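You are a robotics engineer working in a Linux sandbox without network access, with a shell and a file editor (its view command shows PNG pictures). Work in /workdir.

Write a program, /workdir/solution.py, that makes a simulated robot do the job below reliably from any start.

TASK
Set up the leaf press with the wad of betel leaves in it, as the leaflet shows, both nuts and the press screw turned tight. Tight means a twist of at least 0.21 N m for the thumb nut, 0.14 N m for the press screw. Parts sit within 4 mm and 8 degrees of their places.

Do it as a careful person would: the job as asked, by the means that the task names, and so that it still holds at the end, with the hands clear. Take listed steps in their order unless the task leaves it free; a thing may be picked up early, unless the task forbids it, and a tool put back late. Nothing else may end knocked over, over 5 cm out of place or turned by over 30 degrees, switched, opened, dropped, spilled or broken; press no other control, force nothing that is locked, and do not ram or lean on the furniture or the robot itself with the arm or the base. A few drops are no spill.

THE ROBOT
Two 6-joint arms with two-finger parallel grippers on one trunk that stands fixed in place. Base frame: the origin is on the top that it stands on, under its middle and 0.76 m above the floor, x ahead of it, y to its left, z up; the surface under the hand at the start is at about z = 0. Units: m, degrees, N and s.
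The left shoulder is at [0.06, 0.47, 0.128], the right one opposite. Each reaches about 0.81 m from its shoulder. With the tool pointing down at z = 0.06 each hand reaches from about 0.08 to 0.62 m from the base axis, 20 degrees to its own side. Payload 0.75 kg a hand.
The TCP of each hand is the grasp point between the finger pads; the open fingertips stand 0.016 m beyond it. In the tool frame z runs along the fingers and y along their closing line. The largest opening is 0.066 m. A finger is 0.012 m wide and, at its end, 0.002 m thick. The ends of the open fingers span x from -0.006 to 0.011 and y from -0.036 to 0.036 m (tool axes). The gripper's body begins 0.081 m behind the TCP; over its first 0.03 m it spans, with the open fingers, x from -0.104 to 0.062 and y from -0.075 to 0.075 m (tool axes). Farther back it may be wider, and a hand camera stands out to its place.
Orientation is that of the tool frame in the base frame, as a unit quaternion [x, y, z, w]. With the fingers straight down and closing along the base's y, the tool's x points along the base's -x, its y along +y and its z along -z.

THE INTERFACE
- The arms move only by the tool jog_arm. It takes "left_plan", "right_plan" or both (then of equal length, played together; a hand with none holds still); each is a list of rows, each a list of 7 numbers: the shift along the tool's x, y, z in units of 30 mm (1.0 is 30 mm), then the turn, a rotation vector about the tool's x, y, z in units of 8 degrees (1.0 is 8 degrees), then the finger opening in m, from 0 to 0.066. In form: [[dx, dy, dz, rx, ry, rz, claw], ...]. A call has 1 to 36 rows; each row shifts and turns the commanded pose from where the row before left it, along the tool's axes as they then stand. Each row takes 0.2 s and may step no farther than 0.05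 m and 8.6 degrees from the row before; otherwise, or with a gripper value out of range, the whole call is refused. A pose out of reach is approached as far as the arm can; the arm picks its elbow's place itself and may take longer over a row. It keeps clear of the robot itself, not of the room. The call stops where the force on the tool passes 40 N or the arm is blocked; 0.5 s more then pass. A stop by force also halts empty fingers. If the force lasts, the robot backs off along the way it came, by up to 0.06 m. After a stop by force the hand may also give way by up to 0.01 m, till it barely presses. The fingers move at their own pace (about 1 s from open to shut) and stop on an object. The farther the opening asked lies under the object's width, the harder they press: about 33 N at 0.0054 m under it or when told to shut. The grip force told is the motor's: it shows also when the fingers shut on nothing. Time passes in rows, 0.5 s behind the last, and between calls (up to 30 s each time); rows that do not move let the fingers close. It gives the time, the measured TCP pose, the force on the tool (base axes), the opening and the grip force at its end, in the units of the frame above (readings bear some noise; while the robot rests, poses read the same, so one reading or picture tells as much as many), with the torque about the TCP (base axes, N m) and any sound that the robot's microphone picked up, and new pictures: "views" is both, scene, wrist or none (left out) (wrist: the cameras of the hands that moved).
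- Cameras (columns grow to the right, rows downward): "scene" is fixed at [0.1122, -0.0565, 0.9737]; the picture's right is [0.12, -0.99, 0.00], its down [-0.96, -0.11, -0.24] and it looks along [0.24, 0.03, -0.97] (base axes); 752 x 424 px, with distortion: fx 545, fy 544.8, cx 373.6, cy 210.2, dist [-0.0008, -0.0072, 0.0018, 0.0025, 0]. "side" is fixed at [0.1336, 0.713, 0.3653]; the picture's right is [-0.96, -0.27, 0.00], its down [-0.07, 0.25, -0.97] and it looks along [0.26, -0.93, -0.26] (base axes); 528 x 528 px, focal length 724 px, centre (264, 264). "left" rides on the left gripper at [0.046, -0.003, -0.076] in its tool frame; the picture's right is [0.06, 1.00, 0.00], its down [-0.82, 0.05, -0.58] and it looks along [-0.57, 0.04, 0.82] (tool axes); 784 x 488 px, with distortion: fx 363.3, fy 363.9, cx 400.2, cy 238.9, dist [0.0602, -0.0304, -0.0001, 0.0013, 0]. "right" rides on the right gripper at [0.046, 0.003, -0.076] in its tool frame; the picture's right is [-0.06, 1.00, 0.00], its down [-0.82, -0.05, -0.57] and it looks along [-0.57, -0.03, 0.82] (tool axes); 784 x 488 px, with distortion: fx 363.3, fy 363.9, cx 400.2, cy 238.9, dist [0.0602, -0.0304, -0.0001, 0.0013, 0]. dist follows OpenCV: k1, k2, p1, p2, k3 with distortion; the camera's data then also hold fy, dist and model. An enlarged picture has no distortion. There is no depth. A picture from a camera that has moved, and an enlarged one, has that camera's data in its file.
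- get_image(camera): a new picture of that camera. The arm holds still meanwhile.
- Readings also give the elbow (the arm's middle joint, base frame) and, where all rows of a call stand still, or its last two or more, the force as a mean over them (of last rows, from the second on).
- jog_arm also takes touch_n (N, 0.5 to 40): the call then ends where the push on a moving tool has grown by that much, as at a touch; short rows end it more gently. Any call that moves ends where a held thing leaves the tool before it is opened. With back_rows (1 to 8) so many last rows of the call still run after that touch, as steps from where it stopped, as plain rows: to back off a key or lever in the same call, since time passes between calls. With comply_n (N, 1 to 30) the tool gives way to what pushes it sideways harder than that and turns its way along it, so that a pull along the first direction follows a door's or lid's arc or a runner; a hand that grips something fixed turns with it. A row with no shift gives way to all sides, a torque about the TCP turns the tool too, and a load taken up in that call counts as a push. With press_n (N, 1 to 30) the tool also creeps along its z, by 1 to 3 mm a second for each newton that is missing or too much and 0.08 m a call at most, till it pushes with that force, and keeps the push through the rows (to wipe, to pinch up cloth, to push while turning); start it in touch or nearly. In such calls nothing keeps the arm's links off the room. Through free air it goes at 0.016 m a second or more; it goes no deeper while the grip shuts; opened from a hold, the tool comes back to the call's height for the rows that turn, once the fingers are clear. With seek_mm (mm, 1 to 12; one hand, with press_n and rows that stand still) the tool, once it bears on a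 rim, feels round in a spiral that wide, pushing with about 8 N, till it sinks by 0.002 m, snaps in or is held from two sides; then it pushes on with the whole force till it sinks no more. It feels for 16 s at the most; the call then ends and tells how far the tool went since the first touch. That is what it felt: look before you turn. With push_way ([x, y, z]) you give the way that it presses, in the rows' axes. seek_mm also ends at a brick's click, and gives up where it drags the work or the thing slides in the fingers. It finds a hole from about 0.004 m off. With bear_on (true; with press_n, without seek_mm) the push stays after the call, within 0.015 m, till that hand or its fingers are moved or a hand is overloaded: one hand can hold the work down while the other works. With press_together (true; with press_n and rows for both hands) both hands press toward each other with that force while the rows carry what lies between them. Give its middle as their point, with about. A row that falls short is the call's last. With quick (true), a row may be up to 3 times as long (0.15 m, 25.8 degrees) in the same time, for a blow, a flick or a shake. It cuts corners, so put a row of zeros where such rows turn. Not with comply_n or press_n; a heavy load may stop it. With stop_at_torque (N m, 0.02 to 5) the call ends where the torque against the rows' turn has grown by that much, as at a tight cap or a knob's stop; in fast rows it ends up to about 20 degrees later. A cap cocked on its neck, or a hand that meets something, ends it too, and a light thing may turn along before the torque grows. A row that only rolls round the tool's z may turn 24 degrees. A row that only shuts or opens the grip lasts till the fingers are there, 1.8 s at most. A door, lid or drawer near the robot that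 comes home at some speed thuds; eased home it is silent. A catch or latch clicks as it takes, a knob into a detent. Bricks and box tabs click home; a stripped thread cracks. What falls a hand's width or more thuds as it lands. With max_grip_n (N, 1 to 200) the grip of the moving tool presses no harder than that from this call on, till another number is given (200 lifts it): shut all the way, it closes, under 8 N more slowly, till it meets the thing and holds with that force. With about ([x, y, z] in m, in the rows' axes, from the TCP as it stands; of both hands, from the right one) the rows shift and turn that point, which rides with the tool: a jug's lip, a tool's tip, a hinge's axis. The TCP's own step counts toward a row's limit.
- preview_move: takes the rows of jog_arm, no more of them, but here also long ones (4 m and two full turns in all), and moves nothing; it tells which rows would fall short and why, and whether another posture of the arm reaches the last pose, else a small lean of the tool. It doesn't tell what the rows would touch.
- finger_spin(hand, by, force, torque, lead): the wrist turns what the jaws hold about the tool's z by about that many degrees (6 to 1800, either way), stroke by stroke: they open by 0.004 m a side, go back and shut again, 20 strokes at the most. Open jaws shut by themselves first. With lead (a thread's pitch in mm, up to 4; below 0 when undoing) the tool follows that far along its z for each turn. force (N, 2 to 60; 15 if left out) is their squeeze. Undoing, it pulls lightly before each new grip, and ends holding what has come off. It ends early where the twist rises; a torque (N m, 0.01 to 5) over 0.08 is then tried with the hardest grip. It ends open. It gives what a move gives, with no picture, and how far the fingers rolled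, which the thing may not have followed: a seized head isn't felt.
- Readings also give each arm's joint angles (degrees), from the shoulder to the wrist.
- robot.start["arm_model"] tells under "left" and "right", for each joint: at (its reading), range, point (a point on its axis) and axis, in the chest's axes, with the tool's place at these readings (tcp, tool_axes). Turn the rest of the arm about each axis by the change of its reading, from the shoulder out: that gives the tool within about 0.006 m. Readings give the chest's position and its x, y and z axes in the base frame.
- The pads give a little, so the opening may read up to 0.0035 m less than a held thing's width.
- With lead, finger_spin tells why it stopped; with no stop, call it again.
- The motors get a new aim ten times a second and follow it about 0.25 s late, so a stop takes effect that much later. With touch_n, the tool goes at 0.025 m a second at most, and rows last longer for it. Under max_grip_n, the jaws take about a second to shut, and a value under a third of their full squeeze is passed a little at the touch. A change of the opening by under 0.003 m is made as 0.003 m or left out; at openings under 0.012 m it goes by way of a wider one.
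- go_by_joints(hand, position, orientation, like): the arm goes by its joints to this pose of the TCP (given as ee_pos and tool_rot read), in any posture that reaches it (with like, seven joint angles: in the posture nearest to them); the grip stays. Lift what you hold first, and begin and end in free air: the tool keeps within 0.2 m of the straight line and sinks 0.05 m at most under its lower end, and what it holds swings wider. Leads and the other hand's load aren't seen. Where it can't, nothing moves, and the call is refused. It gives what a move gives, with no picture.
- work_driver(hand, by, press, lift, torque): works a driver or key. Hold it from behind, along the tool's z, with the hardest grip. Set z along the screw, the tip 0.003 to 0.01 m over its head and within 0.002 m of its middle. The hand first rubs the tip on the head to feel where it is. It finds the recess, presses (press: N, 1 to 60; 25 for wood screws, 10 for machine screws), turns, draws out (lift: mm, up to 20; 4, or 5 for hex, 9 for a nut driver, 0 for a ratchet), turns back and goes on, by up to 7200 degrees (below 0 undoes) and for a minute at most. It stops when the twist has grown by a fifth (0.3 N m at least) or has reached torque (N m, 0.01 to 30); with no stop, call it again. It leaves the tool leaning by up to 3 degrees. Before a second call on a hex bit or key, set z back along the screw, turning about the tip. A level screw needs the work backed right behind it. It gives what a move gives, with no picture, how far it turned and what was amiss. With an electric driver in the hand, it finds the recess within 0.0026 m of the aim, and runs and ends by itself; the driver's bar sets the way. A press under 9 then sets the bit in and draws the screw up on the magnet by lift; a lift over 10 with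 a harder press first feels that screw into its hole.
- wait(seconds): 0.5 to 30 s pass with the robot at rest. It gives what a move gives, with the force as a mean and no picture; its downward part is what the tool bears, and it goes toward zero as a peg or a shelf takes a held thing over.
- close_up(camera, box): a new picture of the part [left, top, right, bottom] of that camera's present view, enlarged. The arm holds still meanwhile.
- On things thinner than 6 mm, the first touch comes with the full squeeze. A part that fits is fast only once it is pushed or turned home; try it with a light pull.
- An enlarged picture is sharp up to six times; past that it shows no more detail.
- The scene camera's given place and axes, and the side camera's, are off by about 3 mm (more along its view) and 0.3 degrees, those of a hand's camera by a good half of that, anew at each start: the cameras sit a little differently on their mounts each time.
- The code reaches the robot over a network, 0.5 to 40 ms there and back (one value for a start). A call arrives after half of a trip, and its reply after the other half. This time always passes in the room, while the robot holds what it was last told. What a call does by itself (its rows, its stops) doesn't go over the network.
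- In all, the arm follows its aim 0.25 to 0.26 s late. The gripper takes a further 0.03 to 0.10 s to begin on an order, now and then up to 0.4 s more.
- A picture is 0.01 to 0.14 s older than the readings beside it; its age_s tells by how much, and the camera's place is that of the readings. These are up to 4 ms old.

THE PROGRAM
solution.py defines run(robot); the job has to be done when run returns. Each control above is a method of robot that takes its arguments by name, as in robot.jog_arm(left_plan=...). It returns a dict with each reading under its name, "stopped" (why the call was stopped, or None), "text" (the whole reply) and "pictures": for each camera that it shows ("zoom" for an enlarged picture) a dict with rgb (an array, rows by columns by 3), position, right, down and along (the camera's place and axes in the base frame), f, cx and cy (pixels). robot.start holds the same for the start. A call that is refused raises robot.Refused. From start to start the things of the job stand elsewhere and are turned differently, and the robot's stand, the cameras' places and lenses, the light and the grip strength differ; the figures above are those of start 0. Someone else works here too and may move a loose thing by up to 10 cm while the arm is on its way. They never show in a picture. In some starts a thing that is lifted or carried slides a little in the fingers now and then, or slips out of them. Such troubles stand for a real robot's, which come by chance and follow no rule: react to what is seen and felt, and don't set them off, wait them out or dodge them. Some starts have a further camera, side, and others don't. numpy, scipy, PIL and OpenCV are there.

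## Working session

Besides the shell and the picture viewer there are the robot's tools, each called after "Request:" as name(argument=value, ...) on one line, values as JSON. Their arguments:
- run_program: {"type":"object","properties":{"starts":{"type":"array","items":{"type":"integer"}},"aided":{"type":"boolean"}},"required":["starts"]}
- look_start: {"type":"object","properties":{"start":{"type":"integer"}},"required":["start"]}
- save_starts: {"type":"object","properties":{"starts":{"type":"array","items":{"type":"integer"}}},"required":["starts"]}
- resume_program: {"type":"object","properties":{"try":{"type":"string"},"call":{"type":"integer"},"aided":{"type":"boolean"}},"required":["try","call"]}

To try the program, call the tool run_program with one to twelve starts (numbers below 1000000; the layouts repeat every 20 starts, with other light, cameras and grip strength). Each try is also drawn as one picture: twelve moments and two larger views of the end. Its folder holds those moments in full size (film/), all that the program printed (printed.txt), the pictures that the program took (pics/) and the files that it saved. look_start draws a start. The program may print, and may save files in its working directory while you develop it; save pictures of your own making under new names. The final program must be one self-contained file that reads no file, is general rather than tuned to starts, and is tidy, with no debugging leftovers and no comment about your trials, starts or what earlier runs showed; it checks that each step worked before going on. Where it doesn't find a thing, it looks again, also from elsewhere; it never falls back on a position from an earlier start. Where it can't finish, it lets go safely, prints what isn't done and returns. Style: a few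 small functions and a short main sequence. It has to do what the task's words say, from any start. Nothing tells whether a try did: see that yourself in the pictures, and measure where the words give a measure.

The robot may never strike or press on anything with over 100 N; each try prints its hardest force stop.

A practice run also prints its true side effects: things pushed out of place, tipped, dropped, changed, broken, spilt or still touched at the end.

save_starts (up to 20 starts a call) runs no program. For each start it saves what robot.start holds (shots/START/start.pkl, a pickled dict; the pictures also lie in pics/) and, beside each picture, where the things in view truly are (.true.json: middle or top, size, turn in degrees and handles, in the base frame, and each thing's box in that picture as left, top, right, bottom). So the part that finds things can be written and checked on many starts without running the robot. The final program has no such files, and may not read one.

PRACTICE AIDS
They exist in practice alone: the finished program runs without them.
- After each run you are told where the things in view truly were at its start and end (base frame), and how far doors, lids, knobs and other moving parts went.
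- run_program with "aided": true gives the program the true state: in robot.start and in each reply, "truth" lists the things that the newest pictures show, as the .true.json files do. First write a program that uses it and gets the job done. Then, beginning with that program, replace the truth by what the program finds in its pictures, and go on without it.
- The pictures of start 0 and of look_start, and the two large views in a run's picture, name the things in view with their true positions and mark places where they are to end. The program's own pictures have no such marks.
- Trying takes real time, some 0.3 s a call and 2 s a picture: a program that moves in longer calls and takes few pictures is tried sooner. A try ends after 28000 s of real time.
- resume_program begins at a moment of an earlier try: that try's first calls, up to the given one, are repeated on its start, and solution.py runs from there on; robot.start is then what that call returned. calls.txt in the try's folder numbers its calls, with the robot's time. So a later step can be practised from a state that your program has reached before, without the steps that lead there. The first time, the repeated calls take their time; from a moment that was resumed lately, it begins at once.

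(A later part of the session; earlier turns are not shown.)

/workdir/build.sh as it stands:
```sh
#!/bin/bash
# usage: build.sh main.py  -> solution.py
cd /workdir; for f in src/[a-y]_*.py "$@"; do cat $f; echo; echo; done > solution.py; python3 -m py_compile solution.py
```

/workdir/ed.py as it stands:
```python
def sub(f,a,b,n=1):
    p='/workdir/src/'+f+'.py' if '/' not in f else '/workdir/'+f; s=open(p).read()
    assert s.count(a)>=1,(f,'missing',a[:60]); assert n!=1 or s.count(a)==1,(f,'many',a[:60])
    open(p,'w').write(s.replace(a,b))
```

```bash
cd /workdir && sed -n 80,200p src/a_cam.py && cat src/b_map.py src/c_kin.py src/d_shape.py src/e_parts.py
```

```text
        self.T = self.told = pose(Rotation.from_matrix(axes).as_matrix(), pic["position"])
        self.white = grey_of(self.rgb) if white is None else white
        self.slopes = self.greens = None

    @property
    def eye(self):
        return self.T[:3, 3]

    def shows(self, point, border=0):
        uv = self.project(point)
        return bool(np.all(uv > border) and np.all(uv < np.array(self.free.shape[::-1]) - border))

    def project(self, P, T=None):
        q = apply(inv(self.T if T is None else T), P)
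        return (q[..., :2] / np.maximum(q[..., 2:], 1e-3)) * self.K[[0, 1], [0, 1]] + self.K[:2, 2]

    def cover(self, P, margin, T=None):
        """Takes the convex outline of these points out of the usable part of the picture."""
        hull = cv2.convexHull(np.clip(self.project(P, T), -9000, 9000).astype(np.int32))
        cv2.fillConvexPoly(self.free, hull, 0)
        cv2.polylines(self.free, [hull], True, 0, max(1, int(2 * margin)))

    def ortho(self, img, corner, size, step, z=0.0, T=None):
        Ti = inv(self.T if T is None else T)
        plane = np.array([[step, 0, corner[0]], [0, step, corner[1]], [0, 0, z], [0, 0, 1]])
        return cv2.warpPerspective(img, self.K @ Ti[:3] @ plane, size, flags=cv2.INTER_LINEAR | cv2.WARP_INVERSE_MAP)


def gap(A, B):
    """Shift and turn that take pose B to pose A."""
    return np.r_[A[:3, 3] - B[:3, 3], rotvec(A[:3, :3] @ B[:3, :3].T)]
def pattern(rgb, ok, fine, wide):
    """Band-passed brightness with even contrast, blind to light, colour cast and what is not ok."""
    w = ok.astype(np.float32)
    g = np.log(rgb.astype(np.float32).mean(axis=2) + 12)
    mean = lambda a, s: blur(a * w, s) / (blur(w, s) + 1e-4)
    band = (mean(g, fine) - mean(g, wide)) * w
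    energy = np.sqrt(mean(band * band, 2 * wide))
    return band / (energy + 0.03), energy


def peak(score):
    """Place (column, row) and height of the highest score, between pixels; None if it lies on the border."""
    _, top, _, (u, v) = cv2.minMaxLoc(score)
    if not (0 < u < score.shape[1] - 1 and 0 < v < score.shape[0] - 1):
        return None
    s = score[v - 1:v + 2, u - 1:u + 2].astype(float)
    g = np.array([s[1, 2] - s[1, 0], s[2, 1] - s[0, 1]]) / 2
    xy = (s[2, 2] + s[0, 0] - s[0, 2] - s[2, 0]) / 4
    H = np.array([[s[1, 0] + s[1, 2] - 2 * top, xy], [xy, s[0, 1] + s[2, 1] - 2 * top]])
    sharp = np.linalg.eigvalsh(-H)
    if sharp[0] < 0.12 * sharp[1] or sharp[1] <= 0:
        return None
    return np.array([u, v]) - np.clip(np.linalg.solve(H, g), -1, 1), top


class Cloth:
    """The table top as the scene camera shows it; a hand camera finds its true pose on this pattern."""
    CORNER, SIZE, STEP = (-0.06, -0.56), (780, 1120), 0.001

    def __init__(self, views, things):
        total, weight = 0, 1e-6
        for view in views:
            w = (cv2.erode(self.flat(view, view.free), disc(1)) == 255) * view.K[0, 0] ** 6
            total, weight = total + self.flat(view, view.rgb) * w[..., None], weight + w
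        self.rgb = (total / weight[..., None]).astype(np.uint8)
        self.ok = weight > 1
        bare = copy.copy(views[0])
        bare.free = bare.free.copy()
        for thing in things:
            for piece in thing.shape.pieces:
                bare.cover(apply(thing.T, piece), 2)
        plain, empty = self.plain(), self.flat(bare, bare.free) == 255
        self.dishes = np.argwhere(plain & empty)[:, ::-1] * self.STEP + self.CORNER
        self.ok &= empty & (cv2.dilate(cv2.morphologyEx(plain, cv2.MORPH_CLOSE, disc(20)), disc(10)) == 0)
        small = cv2.resize(self.rgb, None, fx=0.5, fy=0.5, interpolation=cv2.INTER_AREA)
        self.layers = {1: (pattern(self.rgb, self.ok, 1.0, 4)[0], self.ok),
                       2: (pattern(small, self.ok[::2, ::2], 1.0, 6)[0], self.ok[::2, ::2])}

    def plain(self):
        """Where large things without the pattern lie: boards, plates, the leaflet, the arms."""
        rough = pattern(self.rgb, self.ok, 0.8, 2)[1]
        calm = cv2.morphologyEx((rough < 0.3 * np.median(rough[self.ok])).astype(np.uint8), cv2.MORPH_OPEN, disc(2))
        mask = np.zeros_like(calm)
        for outline in cv2.findContours(calm, cv2.RETR_EXTERNAL, cv2.CHAIN_APPROX_SIMPLE)[0]:
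            if cv2.contourArea(outline) > 500:
                cv2.drawContours(mask, [outline], -1, 1, -1)
        return mask

    def flat(self, view, img):
        return view.ortho(img, self.CORNER, self.SIZE, self.STEP)

    def matches(self, view, T, level, half, reach, least):
        """Pairs of a point on the table and the pixel that shows it."""
        ref, ref_ok = self.layers[level]
        step = self.STEP * level
        corner = np.array(self.CORNER) + (level - 1) * self.STEP / 2
        soft = blur(view.rgb, max(0.3, 0.4 * step * view.K[0, 0] / T[2, 3] * 0.8))
        img = view.ortho(soft, corner, ref.shape[::-1], step, T=T)
        ok = view.ortho(view.free, corner, ref.shape[::-1], step, T=T) == 255
        v, u = np.mgrid[:ref.shape[0], :ref.shape[1]]
        dx, dy = corner[0] + u * step - T[0, 3], corner[1] + v * step - T[1, 3]
        ok &= (np.hypot(dx, dy) < 2.2 * T[2, 3]) & (dx * T[0, 2] + dy * T[1, 2] > T[2, 3] * T[2, 2])
        cur, energy = pattern(img, ok, 1.0, 2 + 2 * level)
        full = cv2.blur((ok & ref_ok if reach < 8 else ok).astype(np.float32), (2 * half + 1,) * 2) > (0.97 if level == 1 else 0.75)
        use = full & (energy > 0.035)
        apart = max(half // 2, int(np.sqrt(use.sum() / 260)))
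        m, points, pixels = half + reach, [], []
        for r, c in zip(*np.nonzero(use & (u % apart == 0) & (v % apart == 0))):
            if m <= r < ref.shape[0] - m and m <= c < ref.shape[1] - m:
                found = peak(cv2.matchTemplate(ref[r - m:r + m + 1, c - m:c + m + 1],
                                               cur[r - half:r + half + 1, c - half:c + half + 1], cv2.TM_CCOEFF_NORMED))
                if found and found[1] > least:
                    points.append([*(corner + (found[0] - reach + (c, r)) * step), 0])
                    pixels.append([*(corner + np.array([c, r]) * step), 0])
        return np.reshape(points, (-1, 3)), view.project(np.reshape(pixels, (-1, 3)), T)

    def turn_to_fit(self, view, guess):
        """Pairs of points and pixels that agree on one turn of the camera, from a guess that may be some degrees off."""
        P, uv = self.matches(view, guess, 2, 10, int(np.clip(120 * guess[2, 3], 16, 32)), 0.45)
        rays = unit(np.c_[(uv - view.K[:2, 2]) / view.K[[0, 1], [0, 1]], np.ones(len(uv))]) @ guess[:3, :3].T
        aims, best = unit(P - guess[:3, 3]), []
        for pair in np.random.default_rng(0).integers(len(P), size=(150, 2)) if len(P) else ():
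            if rays[pair[0]] @ rays[pair[1]] < 0.995:
                turn = Rotation.align_vectors(aims[pair], rays[pair])[0]
                agree = np.flatnonzero(np.linalg.norm(turn.apply(rays) - aims, axis=1) < 0.025)
                if len(agree) > len(best) and turn.magnitude() < 0.25:
                    best = agree
        return P[best], uv[best]

    def locate(self, view, guess, rough):
        """The camera's true pose, its covariance and the number of spots that bear it out; None if lost."""
        stages = [(0.002, 2, 8, 6), (0.001, 1, 11, 4)] * rough + [(0.0005, 1, 11, 3), (0.0002, 0, 0, 0)]
        x, (P, uv) = np.zeros(6), self.turn_to_fit(view, guess) if rough else self.matches(view, guess, 1, 11, 6, 0.6)
        for noise, level, half, reach in stages:
            if len(P) < 6:
                return None
            scale = view.K[0, 0] * noise / np.linalg.norm(P - guess[:3, 3], axis=1)[:, None]
            miss = lambda x: np.r_[((view.project(P, nudge(guess, x)) - uv) / scale).ravel(), x[:3] / 0.012, x[3:] / 0.15]
            result = least_squares(miss, x, loss="cauchy", x_scale=0.01)
            x = result.x
            if level:
                P, uv = self.matches(view, nudge(guess, x), level, half, reach, 0.6)
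        good = (np.linalg.norm(result.fun[:-6].reshape(-1, 2), axis=1) < 2.5).sum()
        return (nudge(guess, x), 9 * np.linalg.inv(result.jac.T @ result.jac), good) if good >= 10 else None
def turn_z(a):
    return np.array([[np.cos(a), -np.sin(a), 0], [np.sin(a), np.cos(a), 0], [0, 0, 1]])


def turn_y(a):
    return np.array([[np.cos(a), 0, np.sin(a)], [0, 1, 0], [-np.sin(a), 0, np.cos(a)]])


def spun(T, angle):
    return T @ pose(turn_z(angle))


def lifted(T, height):
    return pose(T[:3, :3], T[:3, 3] + UP * height)


def backed(T, distance):
    return T @ pose(p=(0, 0, -distance))


class Linkage:
    """The arm's kinematics in radians, with the elbow up and the wrist bent one way.
    errors: of the six joints' zeros, of the shoulder's place and tilt, and of the hand's place on the wrist."""
    UPPER, FORE, HAND = np.array([0.0595, 0, 0.3]), 0.3, 0.1997
    KINK = np.arctan2(UPPER[0], UPPER[2])
    LIMITS = np.radians([[-170, -100, 14, -165, 12, -168], [170, 68, 170, 165, 123, 168]])

    def __init__(self, shoulder, errors=np.zeros(14)):
        self.shoulder, self.errors = shoulder, errors
        self.base = pose(rot([*errors[9:11], 0]), shoulder + errors[6:9])
        self.hand = errors[11:] + UP * self.HAND

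    def forward(self, q):
        q = q + self.errors[:6]
        waist = turn_z(q[0])
        fore = waist @ turn_y(q[1] + q[2]) @ turn_z(q[3])
        R = fore @ turn_y(q[4]) @ turn_z(q[5])
        return self.base @ pose(R, waist @ turn_y(q[1]) @ self.UPPER + fore[:, 2] * self.FORE + R @ self.hand)

    def solve(self, T):
        """Joint angles for this pose; where it is too far, those of the stretched arm."""
        T = inv(self.base) @ T
        w, upper = T[:3, 3] - T[:3, :3] @ self.hand, np.linalg.norm(self.UPPER)
        bend = np.arccos(min(1, max(-1, (w @ w - upper ** 2 - self.FORE ** 2) / (2 * upper * self.FORE))))
        lean = np.arctan2(np.hypot(*w[:2]), w[2]) - np.arctan2(self.FORE * np.sin(bend), upper + self.FORE * np.cos(bend))
        q = [np.arctan2(w[1], w[0]), lean - self.KINK, bend + self.KINK]
        M = (turn_z(q[0]) @ turn_y(q[1] + q[2])).T @ T[:3, :3]
        return np.array(q + [np.arctan2(M[1, 2], M[0, 2]), np.arctan2(np.hypot(*M[:2, 2]), M[2, 2]), np.arctan2(M[2, 1], -M[2, 0])]) - self.errors[:6]

    def spare(self, q):
        """How far each joint is from its nearer limit."""
        return np.minimum(q - self.LIMITS[0], self.LIMITS[1] - q)
BOX_EDGES = [np.roll(np.diag([1, a, b]), axis, axis=1) for axis in range(3) for a in (1, -1) for b in (1, -1)]


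class Shape:
    """Turned pieces (x of the axis, outline of (radius, z) points) and boxes (lowest corner, highest corner), in mm.
    From the height lobed on, a piece has six lobes. Of a soft shape, and of a well rounded box, only the outline shows."""

    def __init__(self, turned, boxes=(), rounding=0.5, lobed=np.inf, soft=False):
        self.rounding, self.lobed, self.soft = rounding / 1000, lobed / 1000, soft
        self.turned = [(x / 1000, np.array(outline, float) / 1000) for x, outline in turned]
        self.boxes = np.array(boxes, float).reshape(-1, 2, 3) / 1000
        self.tables = []
        for _, outline in self.turned:
            table = np.zeros((1200, 200), np.uint8)
            cv2.fillPoly(table, [np.round((outline + (0, 0.1)) * 4000).astype(np.int32)], 1)
            self.tables.append(cv2.erode(table, disc(1)) > 0)
        self.skin, self.pieces = np.vstack(self.surfaces(0.001)), self.surfaces(0.006)
        self.points = np.vstack(self.pieces)
        self.middle = UP * self.points[:, 2].max() / 2

    def swell(self, angle, z):
        return 1 + 0.072 * np.cos(6 * angle) * (z >= self.lobed)

    def ring(self, x, r, z, angles):
        r = r * self.swell(angles, z)
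        return np.c_[x + r * np.cos(angles), r * np.sin(angles), z + 0 * angles]

    def surfaces(self, spacing):
        """Points all over each piece."""
        pieces = []
        for x, outline in self.turned:
            a = np.linspace(0, 2 * np.pi, 8 + int(2 * np.pi * outline[:, 0].max() / spacing))
            steps = np.vstack([outline[:1]] + [between(p, q, spacing) for p, q in zip(outline, outline[1:])])
            pieces.append(np.vstack([self.ring(x, r, z, a) for r, z in steps]))
        return pieces + [frustum((*lo[:2], *hi[:2], lo[2]), (*lo[:2], *hi[:2], hi[2]), spacing) for lo, hi in self.boxes]

    def inside(self, P):
        row = np.clip((P[..., 2] + 0.1) * 4000 + 0.5, 0, 1199).astype(int)
        hit = np.zeros(P.shape[:-1], bool)
        for (x, _), table in zip(self.turned, self.tables):
            r = np.hypot(P[..., 0] - x, P[..., 1])
            if self.lobed < np.inf:
                r /= self.swell(np.arctan2(P[..., 1], P[..., 0]), P[..., 2])
            hit |= table[row, np.minimum(r * 4000 + 0.5, 199).astype(int)]
        for lo, hi in self.boxes:
            hit |= np.square(P - np.clip(P, lo + self.rounding, hi - self.rounding)).sum(axis=-1) < (self.rounding - 3e-4) ** 2
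        return hit

    def hides(self, P, eye, reach=0.09):
        steps = 0.0008 + reach * np.linspace(0, 1, 48) ** 1.6
        return self.inside(P[:, None] + unit(eye - P)[:, None] * steps[:, None]).any(axis=1)

    def facing(self, x, low, high, angles, eye):
        """Above zero where the band between two points of an outline faces the eye."""
        at, on = (self.ring(x, *(low + high) / 2, angles + step) for step in (0, 0.001))
        return (np.cross(on - at, self.ring(x, *high, angles) - at) * (eye - at)).sum(axis=1)

    def edges(self, eye, spacing):
        """Points on the edges and outlines that the eye sees, and their tangents."""
        points, tangents, lines = [], [], []
        for x, outline in self.turned:
            for i in np.flatnonzero(outline[:, 0] > 0):
                a = np.linspace(0, 2 * np.pi, max(12, int(2 * np.pi * outline[i, 0] / spacing)), endpoint=False)
                if self.soft:
                    a = a[self.facing(x, *outline[i - 1:i + 1], a, eye) * self.facing(x, *outline[i:i + 2], a, eye) < 0]
                points.append(self.ring(x, *outline[i], a))
                tangents.append(unit(self.ring(x, *outline[i], a + 0.001) - points[-1]))
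            for low, high in zip(outline, outline[1:]):
                if high[1] - low[1] > 0.003 and low[0] > 0:
                    a = np.linspace(0, 2 * np.pi, 49)
                    f = self.facing(x, low, high, a, eye)
                    i = np.flatnonzero(f[:-1] * f[1:] < 0)
                    a = a[i] + a[1] * f[i] / (f[i] - f[i + 1])
                    lines += zip(self.ring(x, *low, a), self.ring(x, *high, a))
        for lo, hi in self.boxes:
            half = (hi - lo) / 2 - self.rounding
            for along, a, b in BOX_EDGES:
                at = (lo + hi) / 2 + half * (a + b)
                u, v = (eye - at) @ a, (eye - at) @ b
                if u * v < 0 or (u > 0 and self.rounding < 0.002):
                    at += self.rounding * unit(abs(v) * a + abs(u) * b if u * v < 0 else a + b)
                    lines.append((at - half * along, at + half * along))
        for a, b in np.array(lines):
            n = max(1, int(np.linalg.norm(b - a) / spacing))
            points.append(a + (b - a) * ((np.arange(n) + 0.5) / n)[:, None])
            tangents.append(np.tile(unit(b - a), (n, 1)))
        points, tangents = np.vstack(points), np.vstack(tangents)
        seen = ~self.hides(points, eye)
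        return points[seen], tangents[seen]


class Detail:
    """The edges of a shape close around one point of it."""
    lobed = np.inf

    def __init__(self, shape, middle):
        self.shape, self.middle = shape, middle

    def edges(self, eye, spacing):
        points, tangents = self.shape.edges(eye, spacing / 2)
        close = np.linalg.norm(points - self.middle, axis=1) < 0.016
        return points[close], tangents[close]


def between(a, b, spacing):
    a, b = np.asarray(a, float), np.asarray(b, float)
    return np.linspace(a, b, 2 + int(np.abs(b - a).max() / spacing))


def frustum(first, last, spacing):
    """Points on the body between two level rectangles, each given as (x0, y0, x1, y1, z)."""
    points, layers = [], between(first, last, spacing)
    for i, (x0, y0, x1, y1, z) in enumerate(layers):
        grid = np.stack(np.meshgrid(between(x0, x1, spacing), between(y0, y1, spacing), z), axis=-1)[:, :, 0]
        points += [grid.reshape(-1, 3)] if i in (0, len(layers) - 1) else [grid[0], grid[-1], grid[:, 0], grid[:, -1]]
    return np.vstack(points)
POST_X = 62.0
BOARD = ((-160, -52.5, 0), (160, 52.5, 8))
POST = [(0, 16), (7.2, 16), (7.2, 118), (4, 118), (4, 141.7), (2.8, 143), (0, 143)]
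SHAPES = {
    "blue board": Shape([], [BOARD]),
    "teal board": Shape([(75, [(13, 8), (13, 34), (6.5, 34)])], [BOARD] + [((x - 4, -48, 8), (x + 4, -8, 18)) for x in (-30, -110)]),
    "frame": Shape([(0, [(34, 16), (34, 22.5), (31, 22.5), (31, 16)]), (POST_X, POST), (-POST_X, POST)], [((-85, -48, 3), (85, 48, 16))], 4.5),
    "beaker": Shape([(0, [(0, 0), (27.5, 0), (29, 1.5), (29, 52), (27.3, 51.2), (27.3, 2), (0, 2)])]),
    "basket": Shape([(0, [(0, 0), (22, 0), (24.3, 3), (24.3, 30), (31, 30), (31, 33), (24.3, 33), (24.3, 49), (22.1, 47), (22.1, 2), (0, 2)])]),
    "wad": Shape([(0, [(0, 0), (14.6, 0), (15.6, 4), (15.6, 12), (14.8, 17.7), (0, 17.7)])], soft=True),
    "piston": Shape([(0, [(0, 0), (19, 0), (20.4, 1), (20.4, 8.8), (8, 12), (8, 44.3), (0, 44.3)])]),
    "crossbar": Shape([(0, [(12, 11), (12, 14), (7.6, 14)]), (POST_X, [(4.8, 11)]), (-POST_X, [(4.8, 11)])], [((-80, -15, 0.5), (80, 15, 11))], 1),
    "nut": Shape([(0, [(4.2, 0), (8, 0), (8, 5.8), (13.65, 5.8), (13.02, 14), (4.2, 14)])]),
    "screw": Shape([(0, [(0, 0), (4, 0), (5.8, 3.5), (5.8, 24), (11, 24), (11, 28), (6, 28), (6, 46), (17.6, 46), (20.35, 49), (20.35, 59),
                         (17.6, 62), (0, 62)])], lobed=46),
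}


class Fingers:
    """The outlines of the two finger ends in the tool frame."""
    LINES = np.array([[(7.5, 0, 16.9), (-0.7, 0, 16.9)], [(-1.7, 0, 16.9), (-16.7, 4.1, -25)], [(8.5, 4.2, 14), (14.6, 15.8, -15)]]) / 1000
    WEDGE = np.array([(-1.7, 0, 17), (8.5, 0, 17), (8.5, 3, 17), (-21, 5, -36), (19, 5, -36), (19, 24, -36), (-21, 24, -36)]) / 1000
    ROOT = np.array([(x, y, z) for x in (-22, 30) for y in (5, 26) for z in (-42, -66)]) / 1000
    lobed, middle = np.inf, np.zeros(3)

    def __init__(self, opening):
        self.both = lambda P: [(P + (0, opening / 2, 0)) * (1, side, 1) for side in (1, -1)]

    def edges(self, eye, spacing):
        lines = np.vstack(self.both(self.LINES))
        a, b = np.repeat(lines, 14, axis=0).transpose(1, 0, 2)
        return a + (b - a) * np.tile(np.linspace(0.1, 1, 14), len(lines))[:, None], unit(b - a)


FINGER = np.vstack([frustum((-3, 0, 9.5, 3, 17), (-21, 5, 19, 24, -36), 4), frustum((-21, 5, 19, 24, -36), (-22, 5, 30, 26, -75), 8)]) / 1000
BODY = np.vstack([frustum((x0, -y, x1, y, z0), (x0, -y, x1, y, z1), 9) for x0, x1, y, z0, z1 in
                  ((-25, 25, 75, -75, -112), (25, 64, 14, -74, -102), (-106, -25, 35, -105, -145), (-38, 38, 42, -112, -240))]) / 1000


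def hand_points(opening):
    finger = FINGER + (0, opening / 2, 0)
    return np.vstack([finger, finger * (1, -1, 1), BODY])
```

```bash
cd /workdir && cat src/i_bench.py
```

```text
# the least scores of a fit to a thing on the table, and to one in the fingers
FOUND = {"blue board": 0.22, "teal board": 0.22, "frame": 0.22, "crossbar": 0.3, "basket": 0.32, "beaker": 0.33, "piston": 0.27,
         "wad": 0.2, "screw": 0.26, "nut": 0.22}
HELD = {"crossbar": 0.3, "basket": 0.27, "beaker": 0.24, "piston": 0.18, "wad": 0.13, "screw": 0.26, "nut": 0.2}
SLEEVE = (0.075, 0, 0.034)
AROUND = 0.005 * np.vstack([np.zeros(3), np.eye(3), -np.eye(3)])
GRIPPED = np.array([0.002, 0.002, 0.0001, 0.02, 0.02, 0.03])
SLID = np.array([0.003, 0.001, 0.003, 0.03, 0.12, 0.03])
FAST = np.array([0.0004, 0.0004, 1e-4, 1e-4, 1e-4, 0.003])
SIDEWAYS = np.array([0.003, 0.003, 1e-4, 1e-4, 1e-4, 1e-4])


def between_pads(T, move):
    """A pose in the tool's frame, shifted and turned about the middle of the pads."""
    pads = pose(p=(PADS, 0, 0.01))
    return nudge(pads, move) @ inv(pads) @ T


def squared(T):
    """The bar's pose in the tool's frame once the pads have turned it flat against them."""
    side = T[:3, abs(T[1, :3]).argmax()]
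    return between_pads(T, np.r_[0, 0, 0, np.cross(side * np.sign(side[1]), (0, 1, 0))])


class Bench:
    """The robot at its table, and what it knows of the things there. One arm is busy at a time; the other is parked."""

    def __init__(self, robot):
        self.robot, self.arms = robot, [Arm(robot, side) for side in ("left", "right")]
        self.boards = [Thing("blue board"), Thing("teal board")]
        self.frame = Thing("frame")
        self.parts = [Thing(kind) for kind in ("crossbar", "basket", "beaker", "piston", "wad", "screw", "nut", "nut")]
        self.busy = self.scene = self.first = self.cloth = None
        self.outermost = 0

    def known(self, without=None):
        return [thing for thing in [*self.boards, self.frame, *self.parts] if thing.T is not None and thing is not without]

    def room(self, without=None):
        return Room(self.known(without), self.cloth.dishes if self.cloth else np.zeros((0, 2)), self.outermost)

    def around(self, thing):
        """The shapes and poses of what may hide the thing."""
        others = [(other.shape, other.T) for other in self.known(thing) if other not in self.boards]
        return others + [(arm.held.shape, arm.tool @ arm.held.in_hand) for arm in self.arms if arm.held]

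    def shift(self, thing, T):
        """Notes a new pose; what is seated goes along with the frame."""
        for part in self.parts:
            if part.seated and thing is self.frame:
                part.T = T @ inv(thing.T) @ part.T
        thing.T = T

    def begin(self):
        for arm in self.arms:
            arm.follow(joint_line([arm.q, arm.true.solve(arm.parking)]))
        self.survey()
        for part in self.parts:
            part.T = next(iter(self.search(part, self.scene, self.room().between_boards, fallen=False)), None)
        self.first, self.cloth = self.scene[0], Cloth(self.scene, self.known())

    def survey(self):
        """Takes the scene camera's pictures with both arms parked, and finds the boards and the frame in them."""
        self.use(None)
        for _ in range(3):
            whole = View(self.robot.get_image(camera="scene")["pictures"]["scene"], self.first and self.first.white)
            pieces = [close_up(self.robot, "scene", whole, np.array([x, y, 0]), 0.135) for x in (0.2, 0.42) for y in (-0.22, 0, 0.22)]
            self.scene = [whole] + [view for view in pieces if view]
            if all([self.place(thing) for thing in (*self.boards, self.frame)]):
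                return
        raise Trouble("the frame and the boards aren't to be seen")

    def place(self, thing):
        """Finds a board or the frame in the scene camera's pictures. A pose that they bear out stays, as the hands' are sharper."""
        if thing.T is not None:
            T, score, _ = best_fit(thing.kind, [thing.T], self.scene[1:], self.around(thing))
            if score > FOUND[thing.kind] and np.linalg.norm(apply(T, thing.shape.points) - thing.points, axis=1).max() < 0.003:
                return True
        T = find_board(thing.kind, self.scene[1:]) if thing in self.boards else next(iter(self.search(thing, self.scene, least=1)), None)
        if T is not None:
            self.shift(thing, spun(T, np.pi) if thing is self.frame and thing.T is not None and T[:3, 0] @ thing.T[:3, 0] < 0 else T)
        return thing.T is not None

    def candidates(self, thing, views, where, fallen=True, count=4):
        """Groups of poses that the thing may have in these pictures from one eye, away from the other parts."""
        taken = [part.middle for part in self.parts if part.T is not None and thing not in (part, self.frame)] + thing.not_at
        taken += [apply(self.boards[1].T, SLEEVE)] if thing.kind == "nut" else []
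        eye = views[0].eye

        def allowed(P):
            rays, ok = unit(P - eye), where(P) & ~np.any([near(arm.told.shoulder, 0.14)(P) for arm in self.arms], axis=0)
            if thing.kind == "crossbar":
                ok &= (abs(apply(inv(self.frame.T), P)[..., :2]) > self.frame.shape.boxes[0, 1, :2]).any(axis=-1)
            for spot in taken:
                ok &= rays @ unit(spot - eye) < np.cos(0.016 / np.linalg.norm(spot - eye))
            return ok
        return guesses(thing.kind, views, allowed, count, fallen)

    def search(self, thing, views, where=near(UP, 1), fallen=True, least=0.65):
        """The poses at which something looks like the thing in these pictures from one eye, the likeliest first."""
        found = []
        for tries in self.candidates(thing, views, where, fallen):
            middle = apply(tries[0], thing.shape.middle)
            sharp = [view for border in (120, 60, 20) for view in views[1:] if view.shows(middle, border)][:1]
            T, score, sight = best_fit(thing.kind, tries, sharp or views[:1], self.around(thing))
            found.append((T, score * min(1, sight / 0.6) * (0.7 if views[1:] and not sharp else 1)))
        return self.likely(thing, found, least, 0.012)

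    def likely(self, thing, fits, least, slack):
        """Of these poses and scores, the poses that fit well enough and that the thing can rest in; the best first, and upright counts."""
        room, steepest = thing in self.parts and self.room(thing), max(LOOKS[thing.kind][3], default=0) + 25
        fits = sorted(fits, key=lambda result: -result[1] * (1.15 if result[0][2, 2] > 0.5 else 1))
        return [T for T, score, *_ in fits if score > least * FOUND[thing.kind] and np.degrees(np.arccos(np.clip(T[2, 2], -1, 1))) < steepest
                and (not room or thing.at_seat(T) or room.bears(apply(T, thing.shape.points), slack))]

    def use(self, arm):
        """Parks the other arm. An arm learns from high up where it truly is before it goes near anything."""
        if self.busy not in (None, arm):
            self.busy.travel(self.busy.parking, self.room())
        self.busy, views = arm, []
        for x in (0.15, 0.3, 0.1, 0.4, 0.2) if arm else ():
            if not arm.placed:
                views += self.look_at(np.array([x, self.frame.T[1, 3], 0]), 0.4, views)
        if arm and not arm.placed:
            raise Trouble(f"the {arm.side} hand's camera finds no bearings")

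    def look_at(self, point, distance, unlike=()):
        """The busy hand's picture of the point, in a list that is empty where it can't get one."""
        arm, room = self.busy, self.room()
        T = viewpoint(arm, room, point, distance, unlike)
        if T is None:
            return []
        arm.travel(T, room)
        if not arm.held and arm.claw < OPEN:
            arm.fingers(OPEN)
        return [arm.look(self.cloth)]

    def look_round(self, point, distance, count):
        """Pictures of the point from several sides, by the nearer hand if it can."""
        for arm in sorted(self.arms, key=lambda arm: abs(arm.told.shoulder[1] - point[1]) - 0.12 * (arm is self.busy)):
            self.use(arm)
            views = []
            for _ in range(count):
                views += self.look_at(point, distance, views)
            if views:
                return views
        return []

    def confirm(self, thing, views):
        """Fits a thing again where it was; what stands fast stays close to that, unless another pose fits clearly better.
        False where these pictures should show it there and don't."""
        fixed, others = thing.seated or thing not in self.parts, self.around(thing)
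        T, score, sight = best_fit(thing.kind, [thing.T], views, others, ON_TABLE if fixed else LOOSE)
        kept = refit(thing.kind, thing.T, views, FAST, (0.0008, 0.0005, 0.0004), others)
        if fixed and score < 1.3 * kept[1]:
            T, score, sight = kept
        if score > FOUND[thing.kind] and sight > (0.1 if T is kept[0] else 0.3):
            self.shift(thing, T)
        return score > 0.65 * FOUND[thing.kind] or sight < 0.5

    def confirm_hosts(self, place, views):
        for host in dict.fromkeys([self.frame, place.host]):
            if not self.confirm(host, views):
                raise Moved(f"the {host.kind} has moved")

    def sight(self, place, view):
        """Fits the place's host again, and for a thread the stud or the hole itself."""
        self.confirm_hosts(place, [view])
        host = place.host
        if self.busy.held.kind in THREADS:
            mouth = Detail(host.shape, place.local[:3, 3] + UP * place.rim)
            fits = [fit(mouth, pose(p=(x, y, 0)) @ host.T, [view], SIDEWAYS, (0.001, 0.0005, 0.0003, 0.0002), self.around(host), host.T)
                    for x in (0, 0.002, -0.002) for y in (0, 0.002, -0.002)]
            T, found, sight = max(fits, key=lambda result: result[1] - 30 * np.linalg.norm(gap(result[0], host.T)))
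            if found > 0.4 and sight > 0.6:
                self.shift(host, T)

    def inspect(self, part, least):
        """Finds the part's exact pose near where it is thought to be, and checks on its neighbours. False if it isn't there."""
        spot, results = part.middle, []
        views = self.look_round(np.r_[spot[:2], part.points[:, 2].max()], 0.17, 2)
        if views:
            groups = [[pose(p=shift) @ part.T for shift in AROUND]]
            groups += [tries for view in views for tries in self.candidates(part, [view], near(spot, 0.07), count=1)]
            results = [best_fit(part.kind, tries, views, self.around(part)) for tries in groups]
        found = self.likely(part, results, least, 0.007)
        part.T, part.views, part.not_at = (found[0], views, []) if found else (None, [], part.not_at + [spot])
        for thing in self.known(part) if views else ():
            if not thing.seated and np.linalg.norm(thing.middle - spot) < 0.17 and not self.confirm(thing, views):
                if thing not in self.parts:
                    raise Moved(f"the {thing.kind} has moved")
                thing.T = next(iter(self.search(thing, views[-1:], near(thing.middle, 0.12), least=1.1)), thing.T)
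        return part.T is not None

    def sightings(self, part):
        """Poses that the part may have: where it was, where the scene has changed, in its seat, elsewhere between the boards,
        and wherever else the hands' cameras show something like it."""
        yield part.T
        self.survey()
        changed, room = changes(self.scene[0], self.first), self.room()
        fresh = self.search(part, self.scene, changed)
        yield from fresh[:1] + [part.seat.T] + fresh[1:5]
        yield from self.search(part, self.scene, room.between_boards)[:3]
        for y in np.linspace(*room.sides, 4):
            for x in (0.15, 0.3, 0.45):
                for view in self.look_round(np.array([x, y, 0]), 0.28, 1):
                    yield from self.search(part, [view], lambda P: changed(P) | room.between_boards(P), least=1)[:1]

    def find(self, part):
        """Makes sure of the part's pose."""
        for count, part.T in enumerate(self.sightings(part)):
            if part.T is None or any(np.linalg.norm(part.middle - spot) < 0.012 for spot in part.not_at):
                part.T = None
            elif self.inspect(part, least=1 if count else 0.8):
                self.outermost = part.points[:, 0].max()
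                return
        part.not_at = []
        raise Trouble(f"the {part.kind} isn't to be found")

    def check_hand(self, just_taken=False):
        """A picture of the busy hand, by which the part's pose in its fingers is fitted anew.
        One picture tells little of the depth, least of the wad's, so a slide has to fit clearly better than the known pose."""
        arm, part = self.busy, self.busy.held
        view = arm.look(self.cloth)
        own = copy.copy(view)
        own.T = arm.eye
        if part.kind == "crossbar" and just_taken:
            part.in_hand = best_fit(part.kind, [part.in_hand, squared(part.in_hand)], [own], spread=GRIPPED)[0]

        def slid(shifts, turns):
            turns = (0,) if part.kind == "wad" else turns
            return best_fit(part.kind, [between_pads(part.in_hand, np.r_[x, 0, z, 0, a, 0]) for x, z in shifts for a in turns], [own], spread=SLID)[:2]
        T, score = slid([(0, 0), (0, 0.004)], (0, 0.2, -0.2))
        if score < 1.3 * HELD[part.kind]:
            far, far_score = slid([(x, z) for x in (0, 0.005, -0.005) for z in (0, 0.005, -0.005, 0.01)], np.linspace(-0.75, 0.75, 7))
            T, score = (far, far_score / 1.15) if far_score / 1.15 > score else (T, score)
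        kept, kept_score, _ = best_fit(part.kind, [part.in_hand], [own], spread=GRIPPED)
        if max(score, kept_score) > HELD[part.kind]:
            part.in_hand = kept if kept_score > (0.55 if part.kind == "wad" else 0.83) * score else T
        else:
            part.askew = True
        return view
```

```bash
cd /workdir && cp -r src /tmp/src_before_polish && cat > /tmp/pol.py <<'EOF'
from ed import sub
sub('a_cam', 'import copy\nimport functools\n', '''"""Sets up the leaf press: beaker, basket, wad, piston, crossbar, two thumb nuts, press screw.

The things are found by fitting their edges to the pictures. The hands' cameras find their true poses on the pattern of the
table cloth, which corrects the arms' readings. Each step is looked at or felt afterwards, and done again where it hasn't worked.
Lengths are in metres unless said otherwise; a pose is a 4 x 4 matrix.
"""
import copy
import functools
''')
sub('d_shape', 'and boxes (lowest corner, highest corner), in mm.', 'and boxes (lowest corner, highest corner) with rounded edges, in mm.')
sub('e_parts', 'POST_X = 62.0\n', '# the things, upright on z = 0, in mm\nPOST_X = 62.0\n')
sub('e_parts', 'FINGER = np.vstack(', '# points on a finger and on the gripper\'s body, in the tool frame\nFINGER = np.vstack(')
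EOF
./py /tmp/pol.py && ./build.sh && wc solution.py && head -20 solution.py && grep -n "print(\|open(\|pickle\|truth\|import " solution.py; awk 'length>150' solution.py | wc -l
```

```text
 1841 12885 96231 solution.py
"""Sets up the leaf press: beaker, basket, wad, piston, crossbar, two thumb nuts, press screw.

The things are found by fitting their edges to the pictures. The hands' cameras find their true poses on the pattern of the
table cloth, which corrects the arms' readings. Each step is looked at or felt afterwards, and done again where it hasn't worked.
Lengths are in metres unless said otherwise; a pose is a 4 x 4 matrix.
"""
import copy
import functools
import itertools

import numpy as np
import cv2
from scipy.optimize import least_squares
from scipy.spatial.transform import Rotation

UP = np.array([0.0, 0.0, 1.0])
SPINS = np.radians(np.arange(0, 360, 15))


def unit(v):
7:import copy
8:import functools
9:import itertools
11:import numpy as np
12:import cv2
13:from scipy.optimize import least_squares
14:from scipy.spatial.transform import Rotation
1796:            print(f"Trying again: {trouble}.")
1834:        print(f"Stopped: {trouble}. Not done: " + ", ".join(part.kind for part in parts if not part.seated))
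1839:            print(f"The hands aren't parked yet: {trouble}.")
7
```

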